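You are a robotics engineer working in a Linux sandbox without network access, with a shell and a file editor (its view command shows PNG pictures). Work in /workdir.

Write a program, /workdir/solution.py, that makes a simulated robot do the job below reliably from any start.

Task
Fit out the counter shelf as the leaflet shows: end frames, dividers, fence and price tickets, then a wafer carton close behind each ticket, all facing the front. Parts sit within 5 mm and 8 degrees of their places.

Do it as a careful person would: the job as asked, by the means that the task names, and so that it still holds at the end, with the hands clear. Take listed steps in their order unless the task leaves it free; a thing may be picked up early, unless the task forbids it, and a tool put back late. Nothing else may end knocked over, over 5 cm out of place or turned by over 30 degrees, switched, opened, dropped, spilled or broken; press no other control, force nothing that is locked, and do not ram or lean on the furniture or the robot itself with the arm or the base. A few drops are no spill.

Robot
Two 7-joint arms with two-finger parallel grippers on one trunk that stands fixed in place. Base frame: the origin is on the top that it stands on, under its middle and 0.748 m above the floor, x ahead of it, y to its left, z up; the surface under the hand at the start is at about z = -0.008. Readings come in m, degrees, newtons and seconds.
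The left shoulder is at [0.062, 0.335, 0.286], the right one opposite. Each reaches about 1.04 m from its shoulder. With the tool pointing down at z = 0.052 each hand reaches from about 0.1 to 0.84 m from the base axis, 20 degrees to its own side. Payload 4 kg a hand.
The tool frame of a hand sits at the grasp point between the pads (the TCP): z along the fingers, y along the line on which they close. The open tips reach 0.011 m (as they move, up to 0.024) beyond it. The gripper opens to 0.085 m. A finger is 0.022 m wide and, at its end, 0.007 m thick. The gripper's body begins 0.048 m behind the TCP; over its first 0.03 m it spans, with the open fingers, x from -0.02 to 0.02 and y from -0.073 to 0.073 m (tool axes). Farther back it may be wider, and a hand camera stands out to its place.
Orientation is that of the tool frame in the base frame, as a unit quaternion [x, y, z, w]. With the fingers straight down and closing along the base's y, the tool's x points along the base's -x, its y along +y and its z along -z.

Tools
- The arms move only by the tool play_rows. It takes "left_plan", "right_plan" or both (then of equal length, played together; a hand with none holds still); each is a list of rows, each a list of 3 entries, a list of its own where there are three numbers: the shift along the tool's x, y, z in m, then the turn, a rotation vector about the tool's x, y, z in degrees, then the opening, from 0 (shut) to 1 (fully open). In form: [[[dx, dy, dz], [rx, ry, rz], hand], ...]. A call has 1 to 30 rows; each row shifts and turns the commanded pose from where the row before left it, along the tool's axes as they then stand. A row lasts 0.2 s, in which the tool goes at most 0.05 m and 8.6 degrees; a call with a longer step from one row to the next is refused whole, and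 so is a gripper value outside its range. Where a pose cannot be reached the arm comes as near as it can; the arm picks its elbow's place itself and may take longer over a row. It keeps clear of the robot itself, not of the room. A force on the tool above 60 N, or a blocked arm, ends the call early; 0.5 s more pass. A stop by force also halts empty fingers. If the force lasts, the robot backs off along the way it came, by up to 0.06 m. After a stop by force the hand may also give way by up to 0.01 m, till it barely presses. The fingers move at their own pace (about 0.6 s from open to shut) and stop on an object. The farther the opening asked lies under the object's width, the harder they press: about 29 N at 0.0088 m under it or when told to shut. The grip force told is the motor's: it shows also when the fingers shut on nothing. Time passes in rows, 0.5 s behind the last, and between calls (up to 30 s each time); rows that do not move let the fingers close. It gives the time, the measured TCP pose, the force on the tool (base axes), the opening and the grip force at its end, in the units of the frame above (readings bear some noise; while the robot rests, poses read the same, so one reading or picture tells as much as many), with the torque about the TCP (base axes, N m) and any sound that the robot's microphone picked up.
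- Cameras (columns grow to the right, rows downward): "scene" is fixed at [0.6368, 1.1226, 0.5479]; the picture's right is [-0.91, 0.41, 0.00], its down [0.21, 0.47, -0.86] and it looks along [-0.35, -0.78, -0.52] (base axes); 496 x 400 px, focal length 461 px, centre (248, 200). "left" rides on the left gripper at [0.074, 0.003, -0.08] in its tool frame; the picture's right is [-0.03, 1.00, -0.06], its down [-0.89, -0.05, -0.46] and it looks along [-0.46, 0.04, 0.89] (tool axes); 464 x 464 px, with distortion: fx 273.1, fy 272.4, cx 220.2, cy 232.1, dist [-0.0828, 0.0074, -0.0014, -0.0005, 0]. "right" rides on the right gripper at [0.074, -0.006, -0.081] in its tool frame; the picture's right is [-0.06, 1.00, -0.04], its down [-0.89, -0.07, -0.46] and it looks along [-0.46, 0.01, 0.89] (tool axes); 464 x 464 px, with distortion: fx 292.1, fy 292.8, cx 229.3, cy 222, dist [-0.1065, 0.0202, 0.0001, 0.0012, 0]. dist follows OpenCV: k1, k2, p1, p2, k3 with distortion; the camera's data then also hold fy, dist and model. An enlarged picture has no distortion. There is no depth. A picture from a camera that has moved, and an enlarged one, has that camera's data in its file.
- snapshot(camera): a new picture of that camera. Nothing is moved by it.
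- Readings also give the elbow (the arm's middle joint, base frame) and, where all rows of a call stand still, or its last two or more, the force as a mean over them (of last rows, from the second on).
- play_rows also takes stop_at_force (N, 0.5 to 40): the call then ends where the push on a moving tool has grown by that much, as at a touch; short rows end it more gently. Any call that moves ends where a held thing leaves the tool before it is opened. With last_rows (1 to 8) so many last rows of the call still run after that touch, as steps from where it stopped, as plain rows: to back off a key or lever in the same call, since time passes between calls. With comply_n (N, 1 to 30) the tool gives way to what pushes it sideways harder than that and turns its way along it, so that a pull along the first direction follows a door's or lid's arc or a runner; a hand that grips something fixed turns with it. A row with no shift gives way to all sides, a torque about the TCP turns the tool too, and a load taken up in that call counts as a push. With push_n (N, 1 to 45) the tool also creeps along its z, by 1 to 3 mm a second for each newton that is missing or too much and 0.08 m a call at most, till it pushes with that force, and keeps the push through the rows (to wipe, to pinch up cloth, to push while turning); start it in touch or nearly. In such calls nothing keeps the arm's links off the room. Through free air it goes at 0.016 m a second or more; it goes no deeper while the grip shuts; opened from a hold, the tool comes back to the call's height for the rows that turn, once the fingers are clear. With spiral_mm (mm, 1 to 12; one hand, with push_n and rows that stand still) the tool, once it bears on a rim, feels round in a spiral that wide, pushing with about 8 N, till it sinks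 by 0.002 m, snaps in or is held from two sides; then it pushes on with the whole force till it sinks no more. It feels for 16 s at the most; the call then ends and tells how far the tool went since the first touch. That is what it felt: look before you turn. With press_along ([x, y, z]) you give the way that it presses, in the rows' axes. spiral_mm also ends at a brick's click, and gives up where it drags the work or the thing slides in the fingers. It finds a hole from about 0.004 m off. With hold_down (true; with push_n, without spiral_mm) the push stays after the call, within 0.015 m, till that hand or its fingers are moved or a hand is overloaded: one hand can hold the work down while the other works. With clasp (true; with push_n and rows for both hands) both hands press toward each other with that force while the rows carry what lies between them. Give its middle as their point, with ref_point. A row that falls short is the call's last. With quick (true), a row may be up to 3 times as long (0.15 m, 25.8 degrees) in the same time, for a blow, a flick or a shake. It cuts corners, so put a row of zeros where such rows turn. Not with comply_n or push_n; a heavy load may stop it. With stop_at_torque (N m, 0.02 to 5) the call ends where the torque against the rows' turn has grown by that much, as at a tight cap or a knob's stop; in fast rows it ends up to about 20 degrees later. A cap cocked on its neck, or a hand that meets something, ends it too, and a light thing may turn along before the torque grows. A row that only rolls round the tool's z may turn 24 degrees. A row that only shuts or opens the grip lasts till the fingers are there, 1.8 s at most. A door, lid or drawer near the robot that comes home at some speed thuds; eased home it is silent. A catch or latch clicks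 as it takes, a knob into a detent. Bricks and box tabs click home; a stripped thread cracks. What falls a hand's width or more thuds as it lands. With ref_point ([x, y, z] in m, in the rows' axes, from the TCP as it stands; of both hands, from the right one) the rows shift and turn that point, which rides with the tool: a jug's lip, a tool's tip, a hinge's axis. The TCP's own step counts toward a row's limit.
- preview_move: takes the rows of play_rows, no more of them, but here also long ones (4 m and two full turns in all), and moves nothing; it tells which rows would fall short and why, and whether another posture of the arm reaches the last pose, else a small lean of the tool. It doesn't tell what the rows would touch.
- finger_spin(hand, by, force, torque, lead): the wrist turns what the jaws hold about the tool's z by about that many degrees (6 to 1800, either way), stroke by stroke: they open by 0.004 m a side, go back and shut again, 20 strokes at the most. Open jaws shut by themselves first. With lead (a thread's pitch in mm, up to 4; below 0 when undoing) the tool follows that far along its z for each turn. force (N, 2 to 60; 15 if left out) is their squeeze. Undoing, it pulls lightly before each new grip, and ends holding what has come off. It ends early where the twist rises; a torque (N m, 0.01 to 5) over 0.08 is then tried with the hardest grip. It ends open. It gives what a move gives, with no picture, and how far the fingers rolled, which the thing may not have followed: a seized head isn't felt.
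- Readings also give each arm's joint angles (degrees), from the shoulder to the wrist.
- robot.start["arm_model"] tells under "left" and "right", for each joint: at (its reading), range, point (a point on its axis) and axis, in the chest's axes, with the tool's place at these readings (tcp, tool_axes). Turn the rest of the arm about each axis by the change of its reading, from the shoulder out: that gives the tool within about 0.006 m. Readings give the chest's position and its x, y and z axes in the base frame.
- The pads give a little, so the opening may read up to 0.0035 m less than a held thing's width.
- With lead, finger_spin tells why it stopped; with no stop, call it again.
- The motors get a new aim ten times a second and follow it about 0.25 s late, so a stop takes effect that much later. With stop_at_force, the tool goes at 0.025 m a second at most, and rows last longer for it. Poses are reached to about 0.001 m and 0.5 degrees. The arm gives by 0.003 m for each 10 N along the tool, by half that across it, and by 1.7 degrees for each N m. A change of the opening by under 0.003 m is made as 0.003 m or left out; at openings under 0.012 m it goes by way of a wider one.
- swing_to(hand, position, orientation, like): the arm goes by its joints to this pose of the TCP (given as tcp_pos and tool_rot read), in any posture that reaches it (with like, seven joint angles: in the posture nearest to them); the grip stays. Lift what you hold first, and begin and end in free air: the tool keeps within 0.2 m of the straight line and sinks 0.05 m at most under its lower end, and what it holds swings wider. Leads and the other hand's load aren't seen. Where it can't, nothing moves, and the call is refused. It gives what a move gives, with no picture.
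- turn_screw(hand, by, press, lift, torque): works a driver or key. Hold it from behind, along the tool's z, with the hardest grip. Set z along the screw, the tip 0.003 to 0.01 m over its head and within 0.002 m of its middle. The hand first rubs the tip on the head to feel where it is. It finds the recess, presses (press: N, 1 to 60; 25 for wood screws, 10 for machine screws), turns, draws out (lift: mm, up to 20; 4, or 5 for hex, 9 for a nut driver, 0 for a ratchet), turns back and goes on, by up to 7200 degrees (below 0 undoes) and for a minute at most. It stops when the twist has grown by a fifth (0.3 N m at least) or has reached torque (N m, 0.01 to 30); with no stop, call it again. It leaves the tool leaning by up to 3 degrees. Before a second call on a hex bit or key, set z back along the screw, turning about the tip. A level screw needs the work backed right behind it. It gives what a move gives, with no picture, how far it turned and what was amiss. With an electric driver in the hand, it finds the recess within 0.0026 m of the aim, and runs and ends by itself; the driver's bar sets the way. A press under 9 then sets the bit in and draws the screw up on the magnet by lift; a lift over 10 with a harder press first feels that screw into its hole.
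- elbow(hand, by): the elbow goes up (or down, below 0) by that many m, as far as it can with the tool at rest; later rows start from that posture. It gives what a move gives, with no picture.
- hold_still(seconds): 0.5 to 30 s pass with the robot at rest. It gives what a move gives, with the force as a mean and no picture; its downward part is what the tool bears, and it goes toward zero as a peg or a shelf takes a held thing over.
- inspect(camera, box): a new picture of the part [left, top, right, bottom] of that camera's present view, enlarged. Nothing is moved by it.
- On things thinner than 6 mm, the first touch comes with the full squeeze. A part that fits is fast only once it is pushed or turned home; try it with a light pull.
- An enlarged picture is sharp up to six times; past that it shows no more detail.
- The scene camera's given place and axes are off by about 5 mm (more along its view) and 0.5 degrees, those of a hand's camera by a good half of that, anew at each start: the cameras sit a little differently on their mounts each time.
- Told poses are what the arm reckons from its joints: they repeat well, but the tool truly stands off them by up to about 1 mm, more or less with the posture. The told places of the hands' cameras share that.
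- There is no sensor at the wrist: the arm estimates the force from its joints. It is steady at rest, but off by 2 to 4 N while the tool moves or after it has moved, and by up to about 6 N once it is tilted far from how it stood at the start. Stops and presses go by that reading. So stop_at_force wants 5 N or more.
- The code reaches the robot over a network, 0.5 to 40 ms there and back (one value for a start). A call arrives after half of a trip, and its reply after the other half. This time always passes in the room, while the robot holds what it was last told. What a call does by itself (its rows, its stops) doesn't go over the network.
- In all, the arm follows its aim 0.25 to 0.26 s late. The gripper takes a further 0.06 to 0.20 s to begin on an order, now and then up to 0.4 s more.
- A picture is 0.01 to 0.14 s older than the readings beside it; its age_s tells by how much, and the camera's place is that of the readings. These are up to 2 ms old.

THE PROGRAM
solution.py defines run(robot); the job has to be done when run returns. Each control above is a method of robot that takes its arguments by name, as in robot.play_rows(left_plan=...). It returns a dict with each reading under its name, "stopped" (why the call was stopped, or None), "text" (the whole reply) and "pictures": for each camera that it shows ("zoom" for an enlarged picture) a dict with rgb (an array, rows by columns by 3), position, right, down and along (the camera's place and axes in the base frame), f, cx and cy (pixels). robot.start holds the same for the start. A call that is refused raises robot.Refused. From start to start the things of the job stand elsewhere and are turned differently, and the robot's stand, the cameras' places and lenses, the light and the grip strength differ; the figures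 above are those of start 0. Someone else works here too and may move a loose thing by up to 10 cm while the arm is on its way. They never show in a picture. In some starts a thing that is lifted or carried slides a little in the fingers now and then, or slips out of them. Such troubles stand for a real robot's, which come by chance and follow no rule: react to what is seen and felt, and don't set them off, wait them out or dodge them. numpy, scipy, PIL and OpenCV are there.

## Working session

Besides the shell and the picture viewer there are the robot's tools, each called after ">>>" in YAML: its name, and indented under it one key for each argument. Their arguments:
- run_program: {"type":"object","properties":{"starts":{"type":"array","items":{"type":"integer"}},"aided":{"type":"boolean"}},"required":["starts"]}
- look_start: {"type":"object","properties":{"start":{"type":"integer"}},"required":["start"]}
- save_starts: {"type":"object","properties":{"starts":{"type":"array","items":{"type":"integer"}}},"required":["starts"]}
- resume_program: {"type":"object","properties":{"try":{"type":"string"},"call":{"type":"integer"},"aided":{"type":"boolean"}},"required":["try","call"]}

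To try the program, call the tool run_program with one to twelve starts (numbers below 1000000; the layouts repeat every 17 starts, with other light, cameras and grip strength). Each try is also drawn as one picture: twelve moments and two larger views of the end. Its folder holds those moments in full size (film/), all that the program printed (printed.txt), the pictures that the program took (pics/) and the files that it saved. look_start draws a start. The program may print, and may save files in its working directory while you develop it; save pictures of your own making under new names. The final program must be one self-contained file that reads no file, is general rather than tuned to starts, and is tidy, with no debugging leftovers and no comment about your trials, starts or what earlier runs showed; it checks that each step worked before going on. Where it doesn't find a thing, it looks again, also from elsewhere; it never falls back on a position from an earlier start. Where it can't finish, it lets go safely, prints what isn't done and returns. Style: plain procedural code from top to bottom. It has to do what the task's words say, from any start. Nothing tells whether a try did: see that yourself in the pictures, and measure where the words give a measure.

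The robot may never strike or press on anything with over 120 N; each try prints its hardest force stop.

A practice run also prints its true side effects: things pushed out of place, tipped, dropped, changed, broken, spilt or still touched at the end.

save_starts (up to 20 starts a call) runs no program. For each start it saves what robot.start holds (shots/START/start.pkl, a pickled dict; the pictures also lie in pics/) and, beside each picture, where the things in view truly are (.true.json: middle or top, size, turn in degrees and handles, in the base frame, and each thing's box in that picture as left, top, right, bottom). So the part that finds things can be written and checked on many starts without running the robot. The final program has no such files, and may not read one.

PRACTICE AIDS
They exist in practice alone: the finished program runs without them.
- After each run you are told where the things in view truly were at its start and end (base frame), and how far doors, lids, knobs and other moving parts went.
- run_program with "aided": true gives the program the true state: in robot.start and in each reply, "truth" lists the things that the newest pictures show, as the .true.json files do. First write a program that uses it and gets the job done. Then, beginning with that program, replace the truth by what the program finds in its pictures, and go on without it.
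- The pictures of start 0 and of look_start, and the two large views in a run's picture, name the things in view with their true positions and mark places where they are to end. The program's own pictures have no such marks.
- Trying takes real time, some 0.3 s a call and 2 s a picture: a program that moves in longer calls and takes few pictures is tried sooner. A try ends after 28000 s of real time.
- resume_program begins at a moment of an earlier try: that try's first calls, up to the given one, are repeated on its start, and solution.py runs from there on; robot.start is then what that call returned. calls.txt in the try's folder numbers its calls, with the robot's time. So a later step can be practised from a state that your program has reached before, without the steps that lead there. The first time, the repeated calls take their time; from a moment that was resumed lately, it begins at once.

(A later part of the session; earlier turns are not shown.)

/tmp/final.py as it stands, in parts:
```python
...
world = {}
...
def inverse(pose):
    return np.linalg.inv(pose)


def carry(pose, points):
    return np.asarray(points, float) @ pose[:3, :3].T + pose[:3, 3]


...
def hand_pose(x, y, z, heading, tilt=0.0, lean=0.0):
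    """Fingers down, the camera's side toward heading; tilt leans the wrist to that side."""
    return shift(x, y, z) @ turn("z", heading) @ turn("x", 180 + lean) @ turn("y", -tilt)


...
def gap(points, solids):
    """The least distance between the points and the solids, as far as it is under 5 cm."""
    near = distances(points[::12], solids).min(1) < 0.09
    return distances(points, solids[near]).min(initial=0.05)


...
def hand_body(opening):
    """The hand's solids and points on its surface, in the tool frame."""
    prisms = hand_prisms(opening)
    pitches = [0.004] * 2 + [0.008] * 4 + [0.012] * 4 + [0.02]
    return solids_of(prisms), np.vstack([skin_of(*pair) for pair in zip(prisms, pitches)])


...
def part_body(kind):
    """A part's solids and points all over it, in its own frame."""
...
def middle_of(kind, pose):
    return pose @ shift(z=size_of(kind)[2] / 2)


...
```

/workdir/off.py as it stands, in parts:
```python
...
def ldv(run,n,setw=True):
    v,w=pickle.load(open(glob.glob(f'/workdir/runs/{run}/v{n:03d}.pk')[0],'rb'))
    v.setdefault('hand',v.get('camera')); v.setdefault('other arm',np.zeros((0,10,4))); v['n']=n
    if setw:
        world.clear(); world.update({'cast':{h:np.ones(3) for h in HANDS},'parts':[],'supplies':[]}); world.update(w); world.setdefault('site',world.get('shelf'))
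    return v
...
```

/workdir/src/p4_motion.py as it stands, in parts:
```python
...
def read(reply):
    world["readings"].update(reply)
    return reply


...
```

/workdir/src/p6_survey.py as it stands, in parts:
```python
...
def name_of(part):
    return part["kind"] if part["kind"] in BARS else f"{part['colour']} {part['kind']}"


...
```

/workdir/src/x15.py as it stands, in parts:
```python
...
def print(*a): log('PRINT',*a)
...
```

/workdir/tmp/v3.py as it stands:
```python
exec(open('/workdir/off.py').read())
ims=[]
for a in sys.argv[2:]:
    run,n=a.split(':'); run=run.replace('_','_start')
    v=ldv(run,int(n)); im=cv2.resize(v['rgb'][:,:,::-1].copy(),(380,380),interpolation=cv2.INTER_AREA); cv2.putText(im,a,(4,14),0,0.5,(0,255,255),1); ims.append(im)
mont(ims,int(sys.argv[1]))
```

```bash
cd /workdir; cat src/p1*.py src/p2*.py
```

```text
"""Fit out the counter shelf in the leaflet's order: end frames, dividers, tickets, fence, cartons.

Lengths are in metres and angles in degrees. A pose is a 4 x 4 matrix in the base frame. The frame
of a part has its origin under the middle of its foot, x along it, -y to its front and z up.
"""
import contextlib
import functools
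import itertools

import cv2
import numpy as np
from scipy.ndimage import gaussian_filter1d, map_coordinates, maximum_filter, maximum_filter1d
from scipy.optimize import least_squares
from scipy.spatial import cKDTree
from scipy.spatial.transform import Rotation

# The kit at its nominal size; the true size is measured on the shelf. The shelf's origin lies on
# the counter under its middle front socket.
STEPS = ("end frame", "divider", "ticket", "fence", "carton")
COLOURS = ("red", "yellow", "green", "purple")  # left to right, as on the leaflet
LANES = (-0.117, -0.039, 0.039, 0.117)
RAILS = (-0.156, -0.078, 0.0, 0.078, 0.156)
SOCKETS = np.array([(x, y, 0.05) for y in (0.0, 0.1) for x in RAILS]
                   + [(-0.148, -0.024, 0.05), (0.148, -0.024, 0.05)])
RIM_INNER, RIM_OUTER = 0.0044, 0.0068
SIZE = {"end frame": (0.104, 0.004, 0.102), "divider": (0.104, 0.004, 0.062),
        "fence": (0.3, 0.004, 0.059), "ticket": (0.06, 0.003, 0.05), "carton": (0.06, 0.03, 0.125)}
BARS = {"end frame": (0.026, 0.0555, 0.085), "divider": (0.026, 0.045), "fence": (0.026, 0.042)}
SUPPLY_FLOOR, SUPPLY_TOP = 0.004, 0.019
CARTON_ROWS_APART, WEB_WIDTH = 0.065, 0.028  # in the delivery insert
# How busy and how light the print on a front (-1) or a back (1) is at each tenth of the height.
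PRINTS = {("ticket", -1): ((0.3, 0.6, 0.9, 1.0, 1.0, 0.5, 0.3, 0.7, 0.5), (0.5, 0.3, -0.3, -0.4, 0.0, 0.7, -0.7, 0.6, -0.4)),
          ("ticket", 1): ((0.0,) * 9, (0.0,) * 9),
          ("carton", -1): ((0.3, 0.2, 0.2, 0.3, 0.3, 0.4, 0.8, 0.8, 0.3), (-0.3, -0.6, 0.3, 0.5, -0.9, 0.2, 1.0, -0.8, -0.2)),
          ("carton", 1): ((0.4, 0.8, 0.9, 0.9, 0.5, 0.1, 0.3, 0.3, 0.1), (-0.5, -0.2, 0.2, 0.8, 0.1, -0.9, 0.3, 0.6, -0.3))}

# The robot.
HANDS = ("left", "right")
OTHER = {"left": "right", "right": "left"}
SHOULDER = {"left": np.array([0.06, 0.33, 0.286]), "right": np.array([0.06, -0.33, 0.286])}
POLE = (0, 0, 0.1), (-0.136, 0, 0.647)
UPPER_ARM, FOREARM, WRIST_BEHIND_TCP = 0.4208, 0.3143, 0.3095
FULL_OPENING, PINCH_DEPTH = 0.085, 0.006
PARKING = {"left": (0.22, 0.6, 0.34, 50), "right": (0.3, -0.1, 0.37, 45)}
PARKED_JOINTS = {"left": [-39, 0, 20, 101, 0, 80, 10], "right": [44, 3, 0, 92, 0, 85, 1]}

# What a detour is worth when grasps are weighed against each other.
EXTRA_CARRY, HAND_OVER = 4, 16

UP = np.array([0.0, 0.0, 1.0])
world = {}
chance = np.random.default_rng(0)


class Trouble(Exception):
    """A step did not work out."""


# ---------------------------------------------------------------- geometry

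def shift(x=0.0, y=0.0, z=0.0):
    pose = np.eye(4)
    pose[:3, 3] = x, y, z
    return pose


def turn(axis, degrees):
    i, j = {"x": (1, 2), "y": (2, 0), "z": (0, 1)}[axis]
    c, s = np.cos(np.radians(degrees)), np.sin(np.radians(degrees))
    pose = np.eye(4)
    pose[i, i], pose[i, j], pose[j, i], pose[j, j] = c, -s, s, c
    return pose


def nudge(six):
    """The pose made of a shift and a rotation vector (in radians)."""
    pose = shift(*six[:3])
    pose[:3, :3] = cv2.Rodrigues(np.array(six[3:6], float))[0]
    return pose


def about(pivot, change):
    """A change given in the pivot's frame, as it acts in the frame that the pivot is given in."""
    return pivot @ change @ inverse(pivot)


def inverse(pose):
    return np.linalg.inv(pose)


def carry(pose, points):
    return np.asarray(points, float) @ pose[:3, :3].T + pose[:3, 3]


def rotation_vector(pose):
    return np.degrees(Rotation.from_matrix(pose[:3, :3]).as_rotvec())


def angle_between(a, b):
    return length(rotation_vector(inverse(a) @ b))


def yaw_of(pose):
    return np.degrees(np.arctan2(pose[1, 0], pose[0, 0]))


def wrapped(degrees):
    return (degrees + 180) % 360 - 180


def length(vectors):
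    return np.linalg.norm(vectors, axis=-1)


def unit(vectors):
    return vectors / np.maximum(length(vectors), 1e-12)[..., None]


def scaled(x=0.0, y=0.0, z=0.0):
    """A shift given in the kit's nominal measures."""
    return shift(*world["scale"] * np.array([x, y, z]))


def size_of(kind):
    return world["scale"] * np.array(SIZE[kind])


def corners(size, floor=0.0):
    """The corners of a box that stands on its frame's origin, from the height floor up."""
    return np.array([(x * size[0], y * size[1], z)
                     for z in (floor, size[2]) for x in (-0.5, 0.5) for y in (-0.5, 0.5)])


def hand_pose(x, y, z, heading, tilt=0.0, lean=0.0):
    """Fingers down, the camera's side toward heading; tilt leans the wrist to that side."""
    return shift(x, y, z) @ turn("z", heading) @ turn("x", 180 + lean) @ turn("y", -tilt)


def hand_numbers(pose):
    """The arguments of hand_pose that give this pose."""
    heading = np.arctan2(pose[0, 1], -pose[1, 1])
    tilt = np.arctan2(-pose[2, 0], -pose[2, 2])
    return np.r_[pose[:3, 3], np.degrees([heading, tilt, np.arcsin(-pose[2, 1])])]


# ---------------------------------------------------------------- shapes
# A prism is given by its two end faces. A solid is a prism given by ten outward planes.

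def brick(x, y, z):
    return np.array([[(x[0], y[0], h), (x[1], y[0], h), (x[1], y[1], h), (x[0], y[1], h)] for h in z])


def rod(a, b, radius):
    along = unit(np.subtract(b, a))
    across = unit(np.cross(along, (0, 1, 0) if abs(along[1]) < 0.9 else UP))
    angles = (np.arange(8)[:, None] + 0.5) * np.pi / 4
    ring = 1.05 * radius * (np.cos(angles) * across + np.sin(angles) * np.cross(along, across))
    return np.array([ring + a, ring + b])


def solids_of(prisms):
    solids = []
    for prism in prisms:
        axis = prism[1, 0] - prism[0, 0]
        normals = unit(np.vstack([np.cross(np.roll(prism[0], 1, 0) - prism[0], axis), axis, axis]))
        planes = np.column_stack([normals, -(normals * np.vstack([prism[0], prism[:, 0]])).sum(1)])
        planes *= -np.sign(planes @ np.r_[prism.mean((0, 1)), 1])[:, None]
        solids.append(planes[np.arange(10) % len(planes)])
    return np.reshape(solids, (-1, 10, 4))


def beads(a, b, pitch):
    """Evenly spread points from a to b, at most a pitch apart."""
    return np.linspace(a, b, int(np.ceil(length(np.subtract(b, a)).max() / pitch)) + 1)


def skin_of(prism, pitch):
    """Points all over a prism's surface."""
    face = prism[0]
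    rings = [np.vstack([beads(a, b, pitch)[1:] for a, b in zip(ring, np.roll(ring, 1, 0))])
             for ring in beads(face, 0.9 * face.mean(0) + 0.1 * face, 2 * pitch)]
    axis = prism[1, 0] - face[0]
    return np.vstack([*beads(rings[0], rings[0] + axis, pitch), *rings[1:], *(ring + axis for ring in rings[1:])])


def distances(points, solids):
    """How far each point (columns) lies outside each solid (rows)."""
    planes = solids.transpose(1, 0, 2).reshape(-1, 4).astype(np.float32)
    heights = planes[:, :3] @ points.T.astype(np.float32) + planes[:, 3:]
    return heights.reshape(10, len(solids), len(points)).max(0)


def gap(points, solids):
    """The least distance between the points and the solids, as far as it is under 5 cm."""
    near = distances(points[::12], solids).min(1) < 0.09
    return distances(points, solids[near]).min(initial=0.05)


def screened(eye, points, solids, beyond=-0.004):
    """Whether a solid cuts the line of sight to each point, up to so far beyond it."""
    rays = points - eye
    height = (solids @ np.r_[eye, 1]).T[..., None].astype(np.float32)
    slope = (solids[..., :3].transpose(1, 0, 2) @ unit(rays).T).astype(np.float32) + 1e-9
    crossing = -height / slope
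    enter = np.where(slope < 0, crossing, 0).max(0)
    leave = np.where(slope > 0, crossing, np.inf).min(0)
    return (enter < np.minimum(leave, length(rays) + beyond)).any(0)


def tip_reach(opening):
    """How far the finger tips stand beyond the TCP at this opening."""
    return np.sqrt(0.0572 ** 2 - (opening / 2 - 0.005) ** 2) - 0.033


def hand_prisms(opening):
    """The hand in the tool frame, from the fingers back to the wrist."""
    pad, tip = opening / 2, tip_reach(opening)
    knuckle_y = np.interp(opening, (0, 0.0425), (0.0625, 0.069))
    knuckle_z = np.interp(opening, (0, FULL_OPENING), (-0.066, -0.088))
    finger = [(pad, tip), (pad + 0.007, tip), (pad + 0.012, tip - 0.009),
              (pad + 0.013, tip - 0.038), (pad, tip - 0.038)]
    link = [(pad, tip - 0.038), (pad + 0.015, tip - 0.038), (0.02, -0.08), (0.006, -0.08)]
    knuckle = [(pad + 0.013, tip - 0.038), (pad + 0.029, tip - 0.043), (knuckle_y, knuckle_z + 0.003),
               (knuckle_y, knuckle_z - 0.007), (0.035, -0.095), (0.02, -0.08)]
    prisms = [np.array([[(x, side * y, z) for y, z in outline] for x in (-half, half)])
              for outline, half in ((finger, 0.011), (link, 0.0195), (knuckle, 0.0135))
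              for side in (-1, 1)]
    return prisms + [brick((-0.016, 0.016), (-0.042, 0.042), (-0.048, -0.095)),
                     brick((-0.053, -0.03), (-0.018, 0.018), (-0.08, -0.12)),
                     brick((0.064, 0.098), (-0.02, 0.02), (-0.076, -0.115)),
                     brick((0.03, 0.08), (-0.046, 0.046), (-0.138, -0.168)),
                     rod((0, 0, -0.095), (0, 0, -0.35), 0.039)]


@functools.lru_cache(maxsize=None)
def hand_body(opening):
    """The hand's solids and points on its surface, in the tool frame."""
    prisms = hand_prisms(opening)
    pitches = [0.004] * 2 + [0.008] * 4 + [0.012] * 4 + [0.02]
    return solids_of(prisms), np.vstack([skin_of(*pair) for pair in zip(prisms, pitches)])


def wires_of(kind):
    """The straight pieces of a wire part: their ends and radius."""
    half, top, bend = SIZE[kind][0] / 2 - 0.002, SIZE[kind][2] - 0.002, 0.0085
    side = [(half, 0.002), (half, top - bend), (half - 0.29 * bend, top - 0.29 * bend), (half - bend, top)]
    hoop = side + [(-x, z) for x, z in side[::-1]]
    pieces = [(a, b, 0.002) for a, b in zip(hoop, hoop[1:])]
    pieces += [((-half, z), (half, z), 0.0017) for z in BARS[kind]]
    if kind == "fence":
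        pieces += [((x, BARS[kind][0]), (x, top), 0.001) for x in np.linspace(-half, half, 9)[1:-1]]
    scale = world["scale"]
    return [(scale * np.array([a[0], 0, a[1]]), scale * np.array([b[0], 0, b[1]]), scale * radius)
            for a, b, radius in pieces]


@functools.lru_cache(maxsize=None)
def part_body(kind):
    """A part's solids and points all over it, in its own frame."""
    if kind in BARS:
        wires = wires_of(kind)
        return solids_of([rod(*wire) for wire in wires]), np.vstack([beads(a, b, 0.004) for a, b, _ in wires])
    x, y, z = size_of(kind)
    prism = brick((-x / 2, x / 2), (-y / 2, y / 2), (0, z))
    return solids_of([prism]), skin_of(prism, 0.006)


def pose_of(part):
    return tool_pose(part["hand"]) @ inverse(part["grasp"]) if part["hand"] else part["pose"]


def middle_of(kind, pose):
    return pose @ shift(z=size_of(kind)[2] / 2)


def is_over_shelf(kind, pose):
    x, y, _ = carry(inverse(world["shelf"]), middle_of(kind, pose)[:3, 3]) / world["scale"]
    return abs(x) < 0.168 and -0.06 < y < 0.124


def stood_up(part, pose):
    """The pose nearest to this one at which the part stands upright, in its seat on the shelf or in the supply."""
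    floor = part["place"][2, 3] if is_over_shelf(part["kind"], pose) else SUPPLY_FLOOR
    x, y, _ = carry(pose, 0.7 * size_of(part["kind"])[2] * UP)
    return shift(x, y, world["counter"] + floor) @ turn("z", yaw_of(pose))


def shelf_solids():
    prisms = [brick((-0.168, 0.168), (-0.048, 0.124), (0, 0.028)),
              brick((-0.154, 0.154), (-0.06, -0.048), (0, 0.03)),
              brick((-0.166, 0.166), (0.116, 0.124), (0, 0.154))]
    prisms += [rod(socket * (1, 1, 0), socket - (0, 0, 0.002), RIM_OUTER) for socket in SOCKETS]
    return solids_of([world["scale"] * prism for prism in prisms]) @ inverse(world["shelf"])


def supply_prisms():
    """The drilled block and the delivery insert, as they lie round the slots of their parts."""
    for supply in ("block", "insert"):
        feet = [carry(part["home"], corners(size_of(part["kind"]))[:4])[:, :2] for part in world["parts"]
                if part["supply"] == supply and part["home"] is not None]
        if feet:
            middle, sides, angle = cv2.minAreaRect(np.float32(np.vstack(feet)))
            rim = cv2.boxPoints((middle, np.add(sides, 0.028), angle))
            yield np.array([[(x, y, world["counter"] + z) for x, y in rim] for z in (0, world["scale"] * SUPPLY_TOP - 0.002)])


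def column(hand, radius):
    return rod(SHOULDER[hand] * (1, 1, 0), SHOULDER[hand] + 0.05 * UP, radius)


def other_parts(without):
    """The solids of the parts that stand or lie about."""
    return np.vstack([solids_of([])] + [part_body(part["kind"])[0] @ inverse(part["pose"]) for part in world["parts"]
                                        if part is not without and not part["hand"] and not part["lost"]])


def scenery(without=None):
    """The solids of all that stands still. Tops are taken a little low, since finger tips may touch them."""
    robot = [column(hand, 0.052) for hand in HANDS]
    robot += [rod((0, 0, -0.01), (0, 0, 0.08), 0.05), rod((-0.08, 0, 0.115), (0.06, 0, 0.115), 0.025), rod(*POLE, 0.025)]
    solids = [solids_of([brick((-2, 2), (-2, 2), (-1, world["counter"] - 0.002))] + robot + [*supply_prisms()])]
    if world["shelf"] is not None:
        solids.append(shelf_solids())
    return np.vstack(solids + [other_parts(without)])


def back_room():
    """The room that belongs to the leaflet and to the wall, behind the site where the shelf was first seen."""
    wall = solids_of([brick((0.46, 1), (-2, 2), (-1, 2))]) @ turn("z", 45)
    if world["site"] is None:
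        return wall
    slope = np.array([[(x, y, z) for y, z in ((0.17, 0), (0.35, 0.27), (0.6, 0.27), (0.6, 0))] for x in (-0.35, 0.4)])
    return np.vstack([wall, solids_of([slope]) @ inverse(world["site"])])


def wrist_of(pose):
    return pose[:3, 3] - WRIST_BEHIND_TCP * pose[:3, 2]


def arm_solids(hand):
    """The arm and its hand as they stand now."""
    pose, elbow = tool_pose(hand), np.array(world["readings"][hand + "_elbow"])
    links = solids_of([rod(SHOULDER[hand], elbow, 0.05), rod(elbow, wrist_of(pose), 0.05)])
    return np.vstack([links, hand_body(round(grip_width(hand), 3))[0] @ inverse(pose)])
```

```bash
cd /workdir; python3 tmp/v3.py 3 035_2025:134 035_2025:135 035_2025:136 035_2025:137 035_2025:138 035_2025:139; grep -n "137 N" -r runs/035_start2025/log.txt | cut -c1-700; grep -n "" runs/035_start2025/calls.txt | awk -F'[ :]+' '1' | sed -n '1,3p'
```

```text
137:[891.9 v139] PRINT The green ticket: the left hand did not arrive (stopped in row 22 (left hand): the force on the tool passed its limit at 137 N (the readings are from after the stop); the commanded pose is now the measured one).
1:1 0.0 s snapshot
2:2 0.0 s snapshot
3:3 0.1 s preview_move
```

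View /workdir/tmp/a.png

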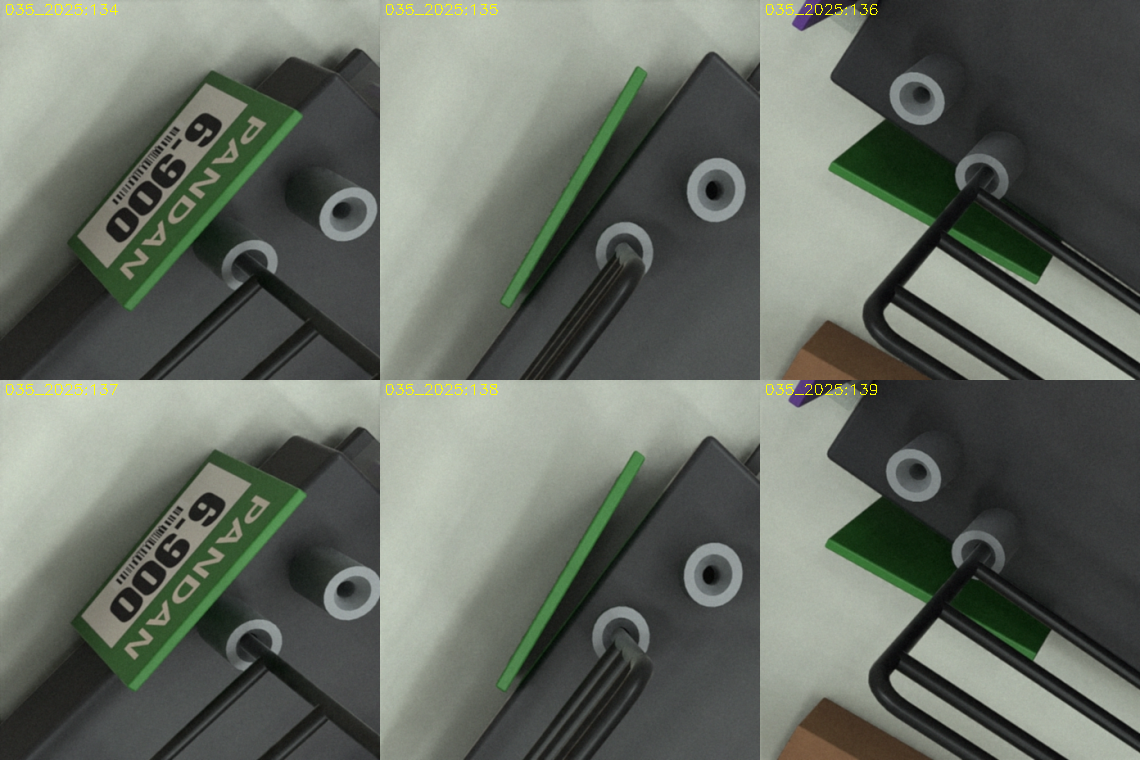

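```bash
cd /workdir; cat src/p5*.py; cat off.py; cat tmp/ed.py
```

```text
# ---------------------------------------------------------------- choosing grasps and routes

def wire_handles(kind):
    """Where a wire part can be taken: the spot, the way in, the closing direction, the width, the depth and the bother.

    A handle without depth is a pinch with the finger tips, on one wire or across two, for a part that lies flat.
    """
    size, (along, across, _) = size_of(kind), np.eye(3)
    balance = 0.63 * size[2] * UP
    bars = sorted((a[2], radius) for a, b, radius in wires_of(kind) if a[2] == b[2])
    for x in (0, -0.018, 0.018, -0.034, 0.034) + ((-0.06, 0.06, -0.1, 0.1) if kind == "fence" else ()):
        yield x * along + size[2] * UP, -UP, across, size[1], 0.028, abs(x) / 0.04
    yield bars[0][0] * UP, UP, across, 2 * bars[0][1], 0.026, 3
    for side in (-1, 1) if kind != "fence" else ():
        yield balance + side * size[0] / 2 * along, -side * along, across, size[1], 0.026, 3
    for (a, b, radius), roll in itertools.product(wires_of(kind), (-30, 0, 30, 150, 180, 210)):
        way = Rotation.from_rotvec(np.radians(roll) * unit(b - a)).apply(across)
        for spot in beads(a, b, 0.018)[1:-1] if radius > 0.0013 else []:
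            bother = 5 + length(spot - balance) / 0.02 + (roll % 180 != 0)
            yield spot, way, np.cross(way, unit(b - a)), 2 * radius, 0.0, bother
    for (lower, upper), side in itertools.product(itertools.combinations(bars, 2), (-1, 1)):
        low, high = lower[0] - lower[1], upper[0] + upper[1]
        for x in (0, -0.012, 0.012, -0.024, 0.024) if high - low < 0.07 else ():
            spot = x * along + (low + high) / 2 * UP
            yield spot, side * across, UP, high - low, 0.0, 2 + length(spot - balance) / 0.012


def box_handles(kind):
    """The same for a ticket or a carton."""
    size, axes = size_of(kind), np.eye(3)
    for across, inward, along in itertools.permutations(range(3)):
        if size[across] > 0.07 or size[along] < 0.01:
            continue
        spare = size[along] / 2 - 0.016
        depths = {"ticket": ([0.017, 0.013], [0.0]), "carton": ([0.028, 0.02], [0.022, 0.014])}[kind][inward == 1]
        for side, share, depth in itertools.product((-1, 1), (0, -0.5, 0.5, -1, 1) if spare > 0.005 else (0,), depths):
            spot = size[2] / 2 * UP + side * size[inward] / 2 * axes[inward] + share * spare * axes[along]
            bother = 1.5 * (across != 1) + 0.5 * abs(share) + 0.6 * (depth < depths[0])
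            yield spot, -side * axes[inward], axes[across], size[across], depth, bother


@functools.lru_cache(maxsize=None)
def grasps_of(kind):
    """All grasps of a part; the poses of the tool and of the handle are given in the part's frame."""
    size, grasps = size_of(kind), []
    for spot, way, closing, width, depth, bother in (wire_handles if kind in BARS else box_handles)(kind):
        margin = {"ticket": 0.013, "carton": 0.018}.get(kind, 0.02) if depth and closing[1] else 0.008
        opening = round(min(width + margin, FULL_OPENING), 3)
        pitches = (0, -10, 10, -20, 20, -28, 28, -36, 36, -45, 45) if depth else (0, -13, 13, -26, 26)
        for side, pitch in itertools.product((-1, 1), pitches):
            handle = shift(*spot)
            handle[:3, :3] = np.column_stack([np.cross(side * closing, way), side * closing, way])
            tips = handle @ turn("y", pitch) @ shift(z=depth)
            tool = tips @ shift(z=-tip_reach(width))
            overhang = np.abs(tips[:3, 3] - size[2] / 2 * UP) - np.maximum(size / 2 - 0.008, 0.014)
            deepest = tool @ shift(z=0 if depth else PINCH_DEPTH)
            room = distances(carry(inverse(deepest), part_body(kind)[1]), hand_body(opening)[0]).min()
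            if room > 0.001 and (not depth or overhang.max() < 0):
                more_bother = abs(pitch) / (60 if depth else 6) + max(0.004 - room, 0) / 0.002
                grasps.append({"tool": tool, "handle": handle, "width": width, "depth": depth, "opening": opening,
                               "number": len(grasps), "bother": bother + more_bother})
    return grasps


def stand_off(tool, grasp):
    """Where the hand stops before it goes in for a grasp."""
    return tool @ shift(z=-grasp["depth"] - 0.04)


@functools.lru_cache(maxsize=None)
def rest_of_robot(hand):
    """What this arm keeps clear of by itself: the pole, and the other arm's column, shoulder and parked upper arm."""
    other = OTHER[hand]
    elbow = posture(other, hand_pose(*PARKING[other]))[0]
    return solids_of([rod(*POLE, 0.005), column(other, 0.062), rod(SHOULDER[other], elbow, 0.048)])


def crampedness(room, least, ample):
    return 3 * max(ample - room, 0) / (ample - least) if room > least else np.inf


def failures_at(part, hand, tool):
    """How often this hand has failed with the part at about this pose of the tool."""
    return sum(hand == other and np.abs((inverse(tool) @ failed - np.eye(4)) * (1, 1, 1, 15)).max() < 0.2
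               for other, failed in part["failures"])


def awkwardness(part, pose, grasps, giver=None, least_room=0.002):
    """How awkward each grasp (columns) is for each hand (rows) with the part at this pose; infinite if impossible."""
    solids, behind = scenery(without=part), back_room()
    if giver:
        solids = np.vstack([solids, arm_solids(giver)])
    table = np.full((len(HANDS), len(grasps)), np.inf)
    for grasp, costs in zip(grasps, table.T):
        tool = pose @ grasp["tool"]
        slant = np.degrees(np.arccos(np.clip(-tool[2, 2], -1, 1)))
        if slant > (75 if giver else 55):
            continue
        points = hand_body(grasp["opening"])[1]
        poses = (tool, stand_off(tool, grasp), shift(z=0 if giver else 0.13) @ tool)
        for row, hand in enumerate(HANDS):
            arms = [posture(hand, each) for each in poses] if hand != giver else [None]
            if not all(arms) or np.ptp([twist for _, twist in arms]) > 60:
                continue
            room = min(elbow_room(poses[i], arms[i][0], points, rest_of_robot(hand)) for i in (0, 2))
            stretch = max(abs(length(wrist_of(each) - SHOULDER[hand]) - 0.485) for each in poses)
            costs[row] = (crampedness(room, 0.012, 0.04) + crampedness(0.24 - stretch, 0, 0.03) / 2
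                          + max(abs(arms[0][1]) - 110, 0) / 40 + slant / 40 + 2 * failures_at(part, hand, tool) ** 2)
        if np.isfinite(costs).any():
            tool = tool @ shift(z=0 if grasp["depth"] else -0.0015)
            points, shut = carry(tool, points), carry(tool, hand_body(round(grasp["width"] + 0.002, 3))[1][::3])
            swept = [points, shut, points[::2] - 0.02 * tool[:3, 2]]
            swept += [] if giver else [points[i::3] + 0.015 * (1 + i) * UP for i in range(3)]
            costs += crampedness(gap(np.vstack(swept), solids), least_room, 0.008) + 3 * (gap(points[::5], behind) < 0)
    return table


def goal_poses(part):
    """The poses at which the part is in its place, or out of the way if it has to wait for its turn."""
    place = world["shelf"] @ part["place"]
    if part["waiting"]:
        fallen = [middle_of(other["kind"], other["pose"]) for other in world["parts"]
                  if other is not part and not other["lost"] and not stands_upright(other["pose"])]
        return [pose for pose in stations(part) if abs((inverse(place) @ pose)[0, 3]) > 0.03
                and all(length((pose - each)[:2, 3]) > 0.08 for each in fallen)]
    return [place @ turn("z", yaw) for yaw in ((0, 180) if part["kind"] in BARS else (0,))]


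def stations(part):
    """Free places on the shelf where the part can be stood, to be taken again in another way."""
    family = [other for other in world["parts"] if SIZE[other["kind"]][:2] == SIZE[part["kind"]][:2]]
    places = [world["shelf"] @ other["place"] @ scaled(y=0.066 * (part["kind"] == "carton")) for other in family]
    return [place @ turn("z", yaw) for place in places for yaw in (0, 180)
            if all(other is part or other["lost"] or length((other["pose"] - place)[:3, 3]) > 0.05 for other in family)]


def routes(part):
    """Poses to set the part down at, the bother from each of them to its goal, and the least bother by hand and grasp."""
    goals, stops, grasps = goal_poses(part), [] if part["waiting"] else stations(part), grasps_of(part["kind"])
    if not goals:
        raise Trouble("there is no room for it")
    tables = np.array([awkwardness(part, pose, grasps) for pose in goals + stops])
    rest_of_way = np.array([0] * len(goals) + [np.inf] * len(stops))[:, None, None]
    for _ in range(3):
        onward = (tables + rest_of_way).min(0) + [grasp["bother"] for grasp in grasps]
        rest_of_way = np.minimum(rest_of_way, EXTRA_CARRY + (tables + onward).min((1, 2), keepdims=True))
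    return goals + stops, rest_of_way.ravel(), (tables + rest_of_way).min(0)


def meeting_pose(part, grasps):
    """A pose in the air at which each hand can hold the part by its grasp, or None."""
    left, right = (grasps[hand]["tool"] for hand in HANDS)
    points = {hand: carry(grasps[hand]["tool"], hand_body(grasps[hand]["opening"])[1]) for hand in HANDS}
    if not (-0.6 < left[:3, 2] @ right[:3, 2] < 0.5
            and gap(points["right"], hand_body(grasps["left"]["opening"])[0] @ inverse(left)) > 0.007):
        return None
    across, down = unit((right - left)[:3, 2]), unit((right + left)[:3, 2])
    frame = np.eye(4)
    frame[:3, :3] = np.cross(down, across), across, -down
    body = np.vstack([*points.values(), part_body(part["kind"])[1]])[::3]
    solids = np.vstack([scenery(without=part), back_room()])
    spots = carry(world["shelf"], [(x, 0.05, z) for x in (-0.16, -0.05, 0.06, 0.17) for z in (0.21, 0.29)])
    for spot in sorted(spots, key=lambda spot: length(spot - pose_of(part)[:3, 3])):
        for yaw in (-30, -15, -45, 0):
            pose = shift(*spot) @ turn("z", yaw) @ frame @ shift(z=-size_of(part["kind"])[2] / 2)
            arms = [posture(hand, pose @ grasps[hand]["tool"] @ shift(z=z)) for hand in HANDS for z in (0.02, -0.08)]
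            failed = any(failures_at(part, hand, pose @ grasps[hand]["tool"]) for hand in HANDS)
            if all(arm and abs(arm[1]) < 150 for arm in arms) and not failed and gap(carry(pose, body), solids) > 0.025:
                return pose
    return None


def exchange(part, hand, grasp, onward, times=2):
    """A pose at which to offer the part to the other hand so that it can get to its place, or None."""
    other = OTHER[hand]
    costs = onward[HANDS.index(other)]
    firm = [each for each in grasps_of(part["kind"]) if each["depth"] and abs(each["tool"][:3, 2] @ grasp["tool"][:3, 2]) < 0.6]
    firm.sort(key=lambda each: each["bother"] + min(costs[each["number"]], 20))
    for next_grasp in firm[:20] + firm[20::5]:
        arrives = np.isfinite(costs[next_grasp["number"]])
        pose = meeting_pose(part, {hand: grasp, other: next_grasp}) if arrives or times > 1 else None
        if pose is not None and (arrives or exchange(part, other, next_grasp, onward, times - 1) is not None):
            return pose
    return None


def stands_upright(pose):
    return pose[2, 2] > 0.98


def ranked_grasps(part, onward, least_room):
    """Ways to take the part that lead to its goal, the best first: the bother, the hand and the grasp."""
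    grasps = grasps_of(part["kind"])
    costs = awkwardness(part, pose_of(part), grasps, part["hand"], least_room)
    costs += np.minimum(onward, HAND_OVER) + [grasp["bother"] for grasp in grasps]
    for row, number in zip(*np.unravel_index(np.argsort(costs, axis=None)[:24], costs.shape)):
        hand, grasp = HANDS[row], grasps[number]
        if np.isfinite(costs[row, number]):
            if np.isfinite(onward[row, number]) or exchange(part, hand, grasp, onward) is not None:
                yield costs[row, number], hand, grasp


def presses(part):
    """Ways to set the tips of the shut fingers on top of a part, given like grasps."""
    body = carry(part["pose"], part_body(part["kind"])[1])
    for heading, tilt in chance.uniform((0, -45), (360, 45), (1000, 2)):
        aim = 0.4 * body.mean(0) + 0.6 * chance.choice(body)
        spot = body[np.argmin(length((body - aim)[:, :2]) - body[:, 2] / 3)]
        tool = hand_pose(*spot, heading, tilt) @ shift(-0.011 * np.sign(tilt), 0, -tip_reach(0))
        yield {"tool": inverse(part["pose"]) @ tool, "width": 0.0, "opening": 0.0, "depth": 0.0,
               "bother": length((spot - body.mean(0))[:2]) / 0.015}


def ranked_drags(part):
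    """Ways to draw a part to where it is easier to pick up, the best first: the bother, hand, press and new pose."""
    pose, solids, drags = part["pose"], scenery(without=part), []
    pivot, body = shift(*middle_of(part["kind"], pose)[:3, 3]), part_body(part["kind"])[1]
    least_room = min(gap(carry(pose, body), solids) - 0.001, 0.001)
    foremost = min(carry(inverse(world["shelf"]), pivot[:3, 3])[1], -0.03)
    usable = [*itertools.islice((press for press in presses(part) if np.isfinite(awkwardness(part, pose, [press])).any()), 30)]
    for reach in np.linspace(0.09, 0.01, 600):
        change = chance.uniform(-1, 1, 6) * (reach, reach, 0, 0, 0, 0.04 / max(size_of(part["kind"])))
        poses = [about(pivot, nudge(share * change)) @ pose for share in np.linspace(0, 1, 7)]
        stays_on_top = carry(inverse(world["shelf"]), pivot[:3, 3] + change[:3])[1] > foremost
        if len(drags) < 25 and stays_on_top and gap(np.vstack([carry(each, body) for each in poses]), solids) > least_room:
            costs = np.max([awkwardness(part, each, usable) for each in poses[::2]], axis=0)
            costs += [press["bother"] for press in usable]
            if np.isfinite(costs).any():
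                row, number = np.unravel_index(costs.argmin(), costs.shape)
                picking = min(awkwardness(part, poses[-1], grasps_of(part["kind"])).min(), 12 - length(change[:3]) / 0.03)
                drags.append((costs.min() + 2 * picking, HANDS[row], usable[number], poses[-1]))
    return sorted(drags, key=lambda drag: drag[0])
import os; os.environ["OPENBLAS_NUM_THREADS"]="1"
import glob,pickle,sys,time
for f in sorted(glob.glob('/workdir/src/p[0-9]_*.py')): exec(compile(open(f).read(),f,'exec'))
np.set_printoptions(precision=4,suppress=True,linewidth=170)
def ldv(run,n,setw=True):
    v,w=pickle.load(open(glob.glob(f'/workdir/runs/{run}/v{n:03d}.pk')[0],'rb'))
    v.setdefault('hand',v.get('camera')); v.setdefault('other arm',np.zeros((0,10,4))); v['n']=n
    if setw:
        world.clear(); world.update({'cast':{h:np.ones(3) for h in HANDS},'parts':[],'supplies':[]}); world.update(w); world.setdefault('site',world.get('shelf'))
    return v
def draw(v,polys,k=2,im=None,col=(0,255,255),hid=False):
    if im is None:
        im=v['rgb'][:,:,::-1].copy()
        if hid: im[picture_map(v,'hidden')>0,0]=150
        im=cv2.resize(im,None,fx=k,fy=k,interpolation=cv2.INTER_CUBIC); cv2.putText(im,str(v.get('n')),(4,14),0,0.5,(0,255,255),1)
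    for P in polys:
        uv=(project(v,np.atleast_2d(P))+0.5)*k-0.5
        if len(uv)==1: cv2.circle(im,tuple(np.round(uv[0]*16).astype(int)),8,col,-1,cv2.LINE_AA,4)
        else: cv2.polylines(im,[np.round(np.clip(uv,-1e4,1e4)*16).astype(np.int32)],False,col,1,cv2.LINE_AA,4)
    return im
def lines(kind,pose):
    if kind in BARS: return [carry(pose,beads(a,b,0.02)) for a,b,_ in wires_of(kind)]
    B=corners(size_of(kind)); s=size_of(kind)
    return [carry(pose,beads(B[i],B[j],0.02)) for i,j in itertools.combinations(range(8),2) if i^j in(1,2,4)]+[carry(pose,np.array([(-.15,-.5,.8),(0,-.5,1),(.15,-.5,.8)])*s)]
def mont(ims,cols,f='/workdir/tmp/a.png'):
    h=max(i.shape[0] for i in ims);w=max(i.shape[1] for i in ims); W=np.zeros((h*((len(ims)+cols-1)//cols),w*cols,3),np.uint8)
    for k,i in enumerate(ims):
        if i.ndim==2: i=np.dstack([np.clip(i*255,0,255).astype(np.uint8)]*3)
        W[h*(k//cols):h*(k//cols)+i.shape[0],w*(k%cols):w*(k%cols)+i.shape[1]]=i
    cv2.imwrite(f,W)
import os
DBG=int(os.environ.get('DBG',0))
import re,glob
def _f(n): return glob.glob(f'/workdir/src/p{n}_*.py')[0] if isinstance(n,int) else n
def rep(n,a,b,count=1):
    s=open(_f(n)).read(); assert a in s,('missing',n,a[:60]); assert count!=1 or s.count(a)==1,('many',n,a[:60]); open(_f(n),'w').write(s.replace(a,b))
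def fun(n,name,new):
    s=open(_f(n)).read(); m=re.search(r'^(@.*\n)?def '+name+r'\(.*?(?=^\n\n(?:def |@|# --)|\Z)'.replace('.*?','[\\s\\S]*?'),s,re.M); assert m,name
    new=new.strip('\n')
    open(_f(n),'w').write(s[:m.start()]+new+'\n'+s[m.end():] if new else s[:m.start()-2]+s[m.end():])
```

```bash
cd /workdir; cat src/p6*.py
```

```text
# ---------------------------------------------------------------- looking round

def begin(robot):
    world.clear()
    world.update({"robot": robot, "readings": dict(robot.start), "site": None, "parts": [], "insert drawn out": 0.0,
                  "cast": {hand: np.ones(3) for hand in HANDS}})
    world["opening"] = {hand: FULL_OPENING for hand in HANDS}
    world["lens"] = {hand: look(hand) for hand in HANDS}
    world["mount"] = {hand: inverse(tool_pose(hand)) @ world["lens"][hand]["told"] for hand in HANDS}


def search_shelf():
    """Look over the counter in front of the left arm until the shelf's sockets show."""
    for x, y, heading in ((0.33, 0.35, 135), (0.36, 0.33, 45), (0.4, 0.2, 0), (0.42, 0.48, 90), (0.27, 0.25, -45)):
        area = corners((0.36, 0.36, 0.05)) + (x, y, 0)
        found = guess_shelf([look_at("left", area, from_above(heading, 12), 0.38, heading)], least=9)
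        if found:
            return found
    raise Trouble("the shelf was not found")


def gauge_camera(hand):
    """Calibrate a hand's camera on the shelf's sockets; the left one also measures the shelf."""
    middle = 0.0 if hand == "left" else 0.1
    yaw, sockets = yaw_of(world["shelf"]) + chance.uniform(-10, 10), carry(world["shelf"], world["scale"] * SOCKETS)
    views = []
    for x, half, distance, heading, slant in ((middle, 0.17 - middle / 2, 0.32, 270, 0),
                                              (0.12, 0.05, 0.25, 180, 12), (1.6 * middle - 0.12, 0.05, 0.25, 180, 12),
                                              (0, 0.17, 0.42, 180, 30), (middle, 0.17 - middle / 2, 0.32, 90, 5)):
        points = np.vstack([socket + corners((0.02, 0.02, 0)) for socket in sockets[np.abs(SOCKETS[:, 0] - x) < half]])
        views.append(look_at(hand, points, from_above(yaw + heading, slant), distance, yaw + heading))
    if calibrate(hand, views, measure_kit=hand == "left") > 0.1:
        raise Trouble(f"the {hand} camera does not see the shelf where it was")
    pixels = np.vstack([view["rgb"][::8, ::8].reshape(-1, 3) + 1.0 for view in views])
    world["cast"][hand] = np.median(pixels / pixels.mean(1, keepdims=True), axis=0)
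    world["counter"] = world["shelf"][2, 3]


def measure_shelf():
    """Find the shelf, measure the kit on it and calibrate both cameras."""
    world.update({"scale": 1.0, "counter": 0.0, "shelf": None, "mount error": {hand: np.eye(4) for hand in HANDS}})
    park("right")
    world["shelf"], world["scale"] = search_shelf()
    if world["site"] is None:
        world["site"] = world["shelf"]
    gauge_camera("left")
    park("left")
    gauge_camera("right")
    world["parts"] = list_parts()
    for table in (part_body, grasps_of):
        table.cache_clear()


def list_parts():
    """The parts, each with its place on the shelf. The pocket that both hands reach best is filled last."""
    rails = [("end frame", RAILS[0]), ("end frame", RAILS[-1])] + [("divider", x) for x in RAILS[1:-1]]
    entries = [(kind, "dark", scaled(x, 0.05, 0.03) @ turn("z", 90)) for kind, x in rails]
    entries += [("ticket", COLOURS[lane], scaled(LANES[lane], -0.054, 0.008)) for lane in (3, 2, 0, 1)]
    entries += [("fence", "dark", scaled(0, -0.024, 0.03))]
    entries += [("carton", colour, scaled(x, 0.0015, 0.03)) for colour, x in zip(COLOURS, LANES)]
    return [{"kind": kind, "colour": colour, "place": place, "supply": "block" if kind in BARS else "insert",
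             "pose": None, "home": None, "lost": True, "doubtful": False, "waiting": False, "sureness": 0.0,
             "hand": None, "grip": None, "grasp": None, "failures": [], "tries": 0} for kind, colour, place in entries]


def name_of(part):
    return part["kind"] if part["kind"] in BARS else f"{part['colour']} {part['kind']}"


def frame_points(part, *poses):
    """A few points spread over the part at these poses, to aim a camera at."""
    box = corners(size_of(part["kind"]))
    return np.vstack([carry(pose, np.vstack([box, (box + box.mean(0)) / 2])) for pose in poses])


def viewer(point):
    """The hand whose camera gets best at this point; the other one makes way."""
    near_right, near_left = (length((point - SHOULDER[hand])[:2]) for hand in ("right", "left"))
    hand = "right" if near_right < 0.6 or (near_left < 0.2 and near_right < 0.7) else "left"
    get_ready(hand)
    return hand


def look_from(hand, points, directions, distance, part=None):
    """Pictures of the points from as many of these directions as the hand gets to."""
    rise(hand)
    set_opening(hand, FULL_OPENING)
    views = []
    for direction in directions:
        with contextlib.suppress(Trouble):
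            views.append(look_at(hand, points, direction, distance, part=part))
    if not views:
        raise Trouble(f"the {hand} camera has no view")
    return views


def look_round(hand, middle, width):
    """Pictures of the area round middle from above and from all sides."""
    azimuth = yaw_of(world["shelf"]) - chance.uniform(50, 90)
    area = carry(shift(*middle[:2], world["counter"]) @ turn("z", azimuth), corners((width, width, 0.12), 0.03))
    return look_from(hand, area, [UP] + [from_above(azimuth + angle, 22) for angle in range(0, 360, 72)], 0.36)


def read_prints(part, pose, views, flips):
    """The pose turned by that one of the flips which suits the prints; the first has the benefit of the doubt."""
    options = [about(middle_of(part["kind"], pose), flip) @ pose for flip in flips]
    if part["kind"] in BARS:
        return pose
    misfits = np.array([print_misfit(part, option, views) for option in options])
    misfits[0] -= part["sureness"]
    part["sureness"] = min(np.diff(np.sort(misfits))[0], 0.25 if part["hand"] or stands_upright(pose) else 0.1)
    return options[misfits.argmin()]


def is_unread(part):
    """Whether the prints seen so far leave it open which way round the part is."""
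    return part["kind"] not in BARS and part["sureness"] < 0.05


def half_turns():
    """The turns about its middle after which a box fills the same room; the first two keep it upright."""
    return [np.eye(4)] + [turn(axis, 180) for axis in "zxy"]


def look_alikes(kind, pose):
    """This pose and, for a fence that is not upright, those at which most of its ladder would look the same."""
    if kind != "fence" or stands_upright(pose):
        return [pose]
    ladder, cell = scaled(z=BARS[kind][1]), (SIZE[kind][0] - 0.004) / 8
    return [pose @ scaled(x=cells * cell) @ about(ladder, turn("x", flip)) for cells in range(-2, 3) for flip in (0, 180)]


def at_home(part):
    """Whether the part is still in its slot in the supply, for all that is known."""
    if part["pose"] is None:
        return True
    return part["home"] is not None and np.allclose(pose_of(part)[:3], part["home"][:3], rtol=0, atol=(0.2, 0.2, 0.2, 0.01))


def stands_as_before(part, views):
    pose, match, seen = fit_standing(part, part["pose"], views)
    return match > 0.7 and seen > 0.15 and length(frame_points(part, pose - part["pose"])).mean() < 0.003


def follow_shelf(views, free_hand):
    """Check on the pictures where the shelf stands, with all that is on it. Returns how far it has shifted."""
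    before = world["shelf"]
    load = [part for part in world["parts"] if not part["lost"] and is_over_shelf(part["kind"], part["pose"])]
    if not views or (shelf_is_gone(views) and not any(stands_as_before(part, views) for part in load if not part["hand"])):
        views = look_round(free_hand, carry(before, (0, 0.04, 0)), 0.36)
        if shelf_is_gone(views):
            found = guess_shelf(views, least=7)
            if not found:
                raise Trouble("the shelf was not found")
            world["shelf"] = found[0]
    drift = shelf_drift(views)
    if drift is not None and (world["shelf"] is not before or length(carry(drift, SOCKETS) - SOCKETS).mean() > 0.0018):
        world["shelf"] = world["shelf"] @ drift
    for part in load:
        part["pose"] = world["shelf"] @ inverse(before) @ part["pose"]
    return length(carry(world["shelf"] - before, SOCKETS)).max()


def common_change(pairs):
    """The level shift and turn that best takes the first pose of each pair to the second, half turns aside."""
    if not pairs:
        return np.eye(4)
    old, new = np.mean(pairs, axis=0)[:, :2, 3]
    angle = np.mean([wrapped(2 * (yaw_of(b) - yaw_of(a))) / 2 for a, b in pairs])
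    return shift(*new) @ turn("z", angle) @ shift(*-old)


def survey(supply):
    """Find the parts that stand in the drilled block or in the delivery insert."""
    hand, x, width = ("left", -0.29, 0.3) if supply == "block" else ("right", 0.29, 0.24)
    family = [part for part in world["parts"] if part["supply"] == supply]
    parts = sorted(filter(at_home, family), key=lambda part: -np.prod(SIZE[part["kind"]]))
    homes = [(part, part["home"]) for part in family if part["home"] is not None]
    middle = np.mean([home[:3, 3] for _, home in homes], axis=0) if homes else carry(world["site"], (x, 0.02, 0))
    get_ready(hand)
    views = look_round(hand, middle, width)
    for part in family:
        part.update(lost=part["lost"] or at_home(part), home=None)
    for aside in ((0, 0, 0), (0, 0.07, 0), (-0.08, -0.04, 0), (0.08, -0.04, 0)):
        missing = [part for part in parts if part["lost"]]
        spot = middle + world["site"][:3, :3] @ aside
        if missing and any(aside):
            views = look_round(hand, spot, width)
        for part in missing:
            pose = detect(part, views, spot, upright=True)
            if pose is not None:
                part.update(pose=fit_standing(part, pose, views)[0], lost=False, sureness=0.0)
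        for part in missing:
            if not part["lost"]:
                part["pose"] = read_prints(part, part["pose"], views, half_turns()[:2])
                part["doubtful"] = is_unread(part)
    for part in parts:
        part["home"] = None if part["lost"] else part["pose"]
    change = common_change([(home, part["home"]) for part, home in homes if part["home"] is not None])
    for part, home in homes:
        if part["home"] is None:
            part["home"] = change @ home


def examine(part):
    """Look closely at a part from three sides and bring its pose up to date; if it is not there it is lost."""
    pose = part["pose"]
    directions = [from_above(yaw_of(pose) + side, slant) for side, slant in ((-90, 28), (0, 0), (90, 28))]
    views = look_from(viewer(pose[:3, 3]), frame_points(part, pose), directions, 0.26, part)
    leeway = (0.006, 0.006, 0.004, 6, *[0.4 / size_of(part["kind"])[0]] * 2)
    fits = [polish(part, each, views, leeway) for each in look_alikes(part["kind"], pose)]
    pose, match, _ = max(fits, key=lambda fit: fit[1])
    settled = fit_standing(part, stood_up(part, pose), views) if stands_upright(pose) else fit_lying(part, pose, views)
    if settled[1] > max(match - 0.05, 0.6):
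        pose, match, _ = settled
    if match > 0.6 and share_of_others(part, pose) < 0.4:
        part.update(pose=read_prints(part, pose, views, half_turns()[:2 if at_home(part) else 4]), doubtful=False)
    elif at_home(part):
        survey(part["supply"])
    else:
        part["lost"] = True


def search_for(part):
    """Look for a lost part, first where it was last and then all over the counter."""
    last = part["pose"] if part["pose"] is not None else world["shelf"]
    places = carry(world["site"], [(0, 0, 0), (-0.3, 0, 0), (0.3, 0, 0), (0.15, 0.2, 0), (-0.2, 0.2, 0)])
    for middle in (last[:3, 3], *sorted(places, key=lambda place: length(place - last[:3, 3]))):
        views = look_round(viewer(middle), middle, 0.22)
        slots = [slot for slot in (part["home"], *stations(part)[::2]) if slot is not None]
        fits = [fit_standing(part, slot, views) for slot in slots if length(slot[:2, 3] - middle[:2]) < 0.15]
        pose = next((pose for pose, match, seen in fits if match > 0.8 and seen > 0.25), None)
        pose = detect(part, views, middle, upright=False) if pose is None else pose
        if pose is not None:
            flips = sorted(half_turns(), key=lambda flip: angle_between(last, pose @ flip))
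            part["sureness"] = 0.02
            part.update(pose=read_prints(part, pose, views, flips), lost=False, doubtful=True)
            return
    raise Trouble("it was not found")
```

```bash
cd /workdir; cat > tmp/q1.py <<'E'
exec(open('/workdir/off.py').read())
v=ldv('035_start2025',139)
pts=hand_body(0.016)[1]
for z in np.arange(0.167,0.04,-0.01):
    p=hand_pose(0.248,0.263,z,-39.436,9.975,0.07)
    gs=[(name_of(q),round(1000*float(gap(carry(p,pts),part_body(q['kind'])[0]@inverse(q['pose']))),1)) for q in world['parts'] if not q['lost']]
    print(round(z,3),[g for g in gs if g[1]<15])
for t in v['truth']:
    if 'frame' in t['name']: print(t['name'],t['centre'],t['tilt'],t['yaw'])
for q in world['parts'][:2]: print(middle_of(q['kind'],q['pose'])[:3,3],np.degrees(np.arccos(q['pose'][2,2])))
E
python3 tmp/q1.py
```

```text
0.167 []
0.157 [('end frame', 10.3)]
0.147 [('end frame', 2.7)]
0.137 [('end frame', -1.4)]
0.127 [('end frame', -0.8)]
0.117 [('end frame', -1.2)]
0.107 [('end frame', -0.5)]
0.097 [('end frame', -0.7)]
0.087 [('end frame', -0.7)]
0.077 [('end frame', -0.8), ('green ticket', 8.0)]
0.067 [('end frame', -1.3), ('green ticket', 6.5)]
0.057 [('end frame', -1.1), ('green ticket', 6.5)]
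0.047 [('end frame', -1.1), ('green ticket', 6.4)]
tall end frame [0.508, 0.447, 0.073] 2 134.0
tall end frame [0.297, 0.239, 0.073] 2 135.0
[0.5077 0.4463 0.0735] 1.4387511510834472
[0.2963 0.2388 0.073 ] 0.5014737168972628
```

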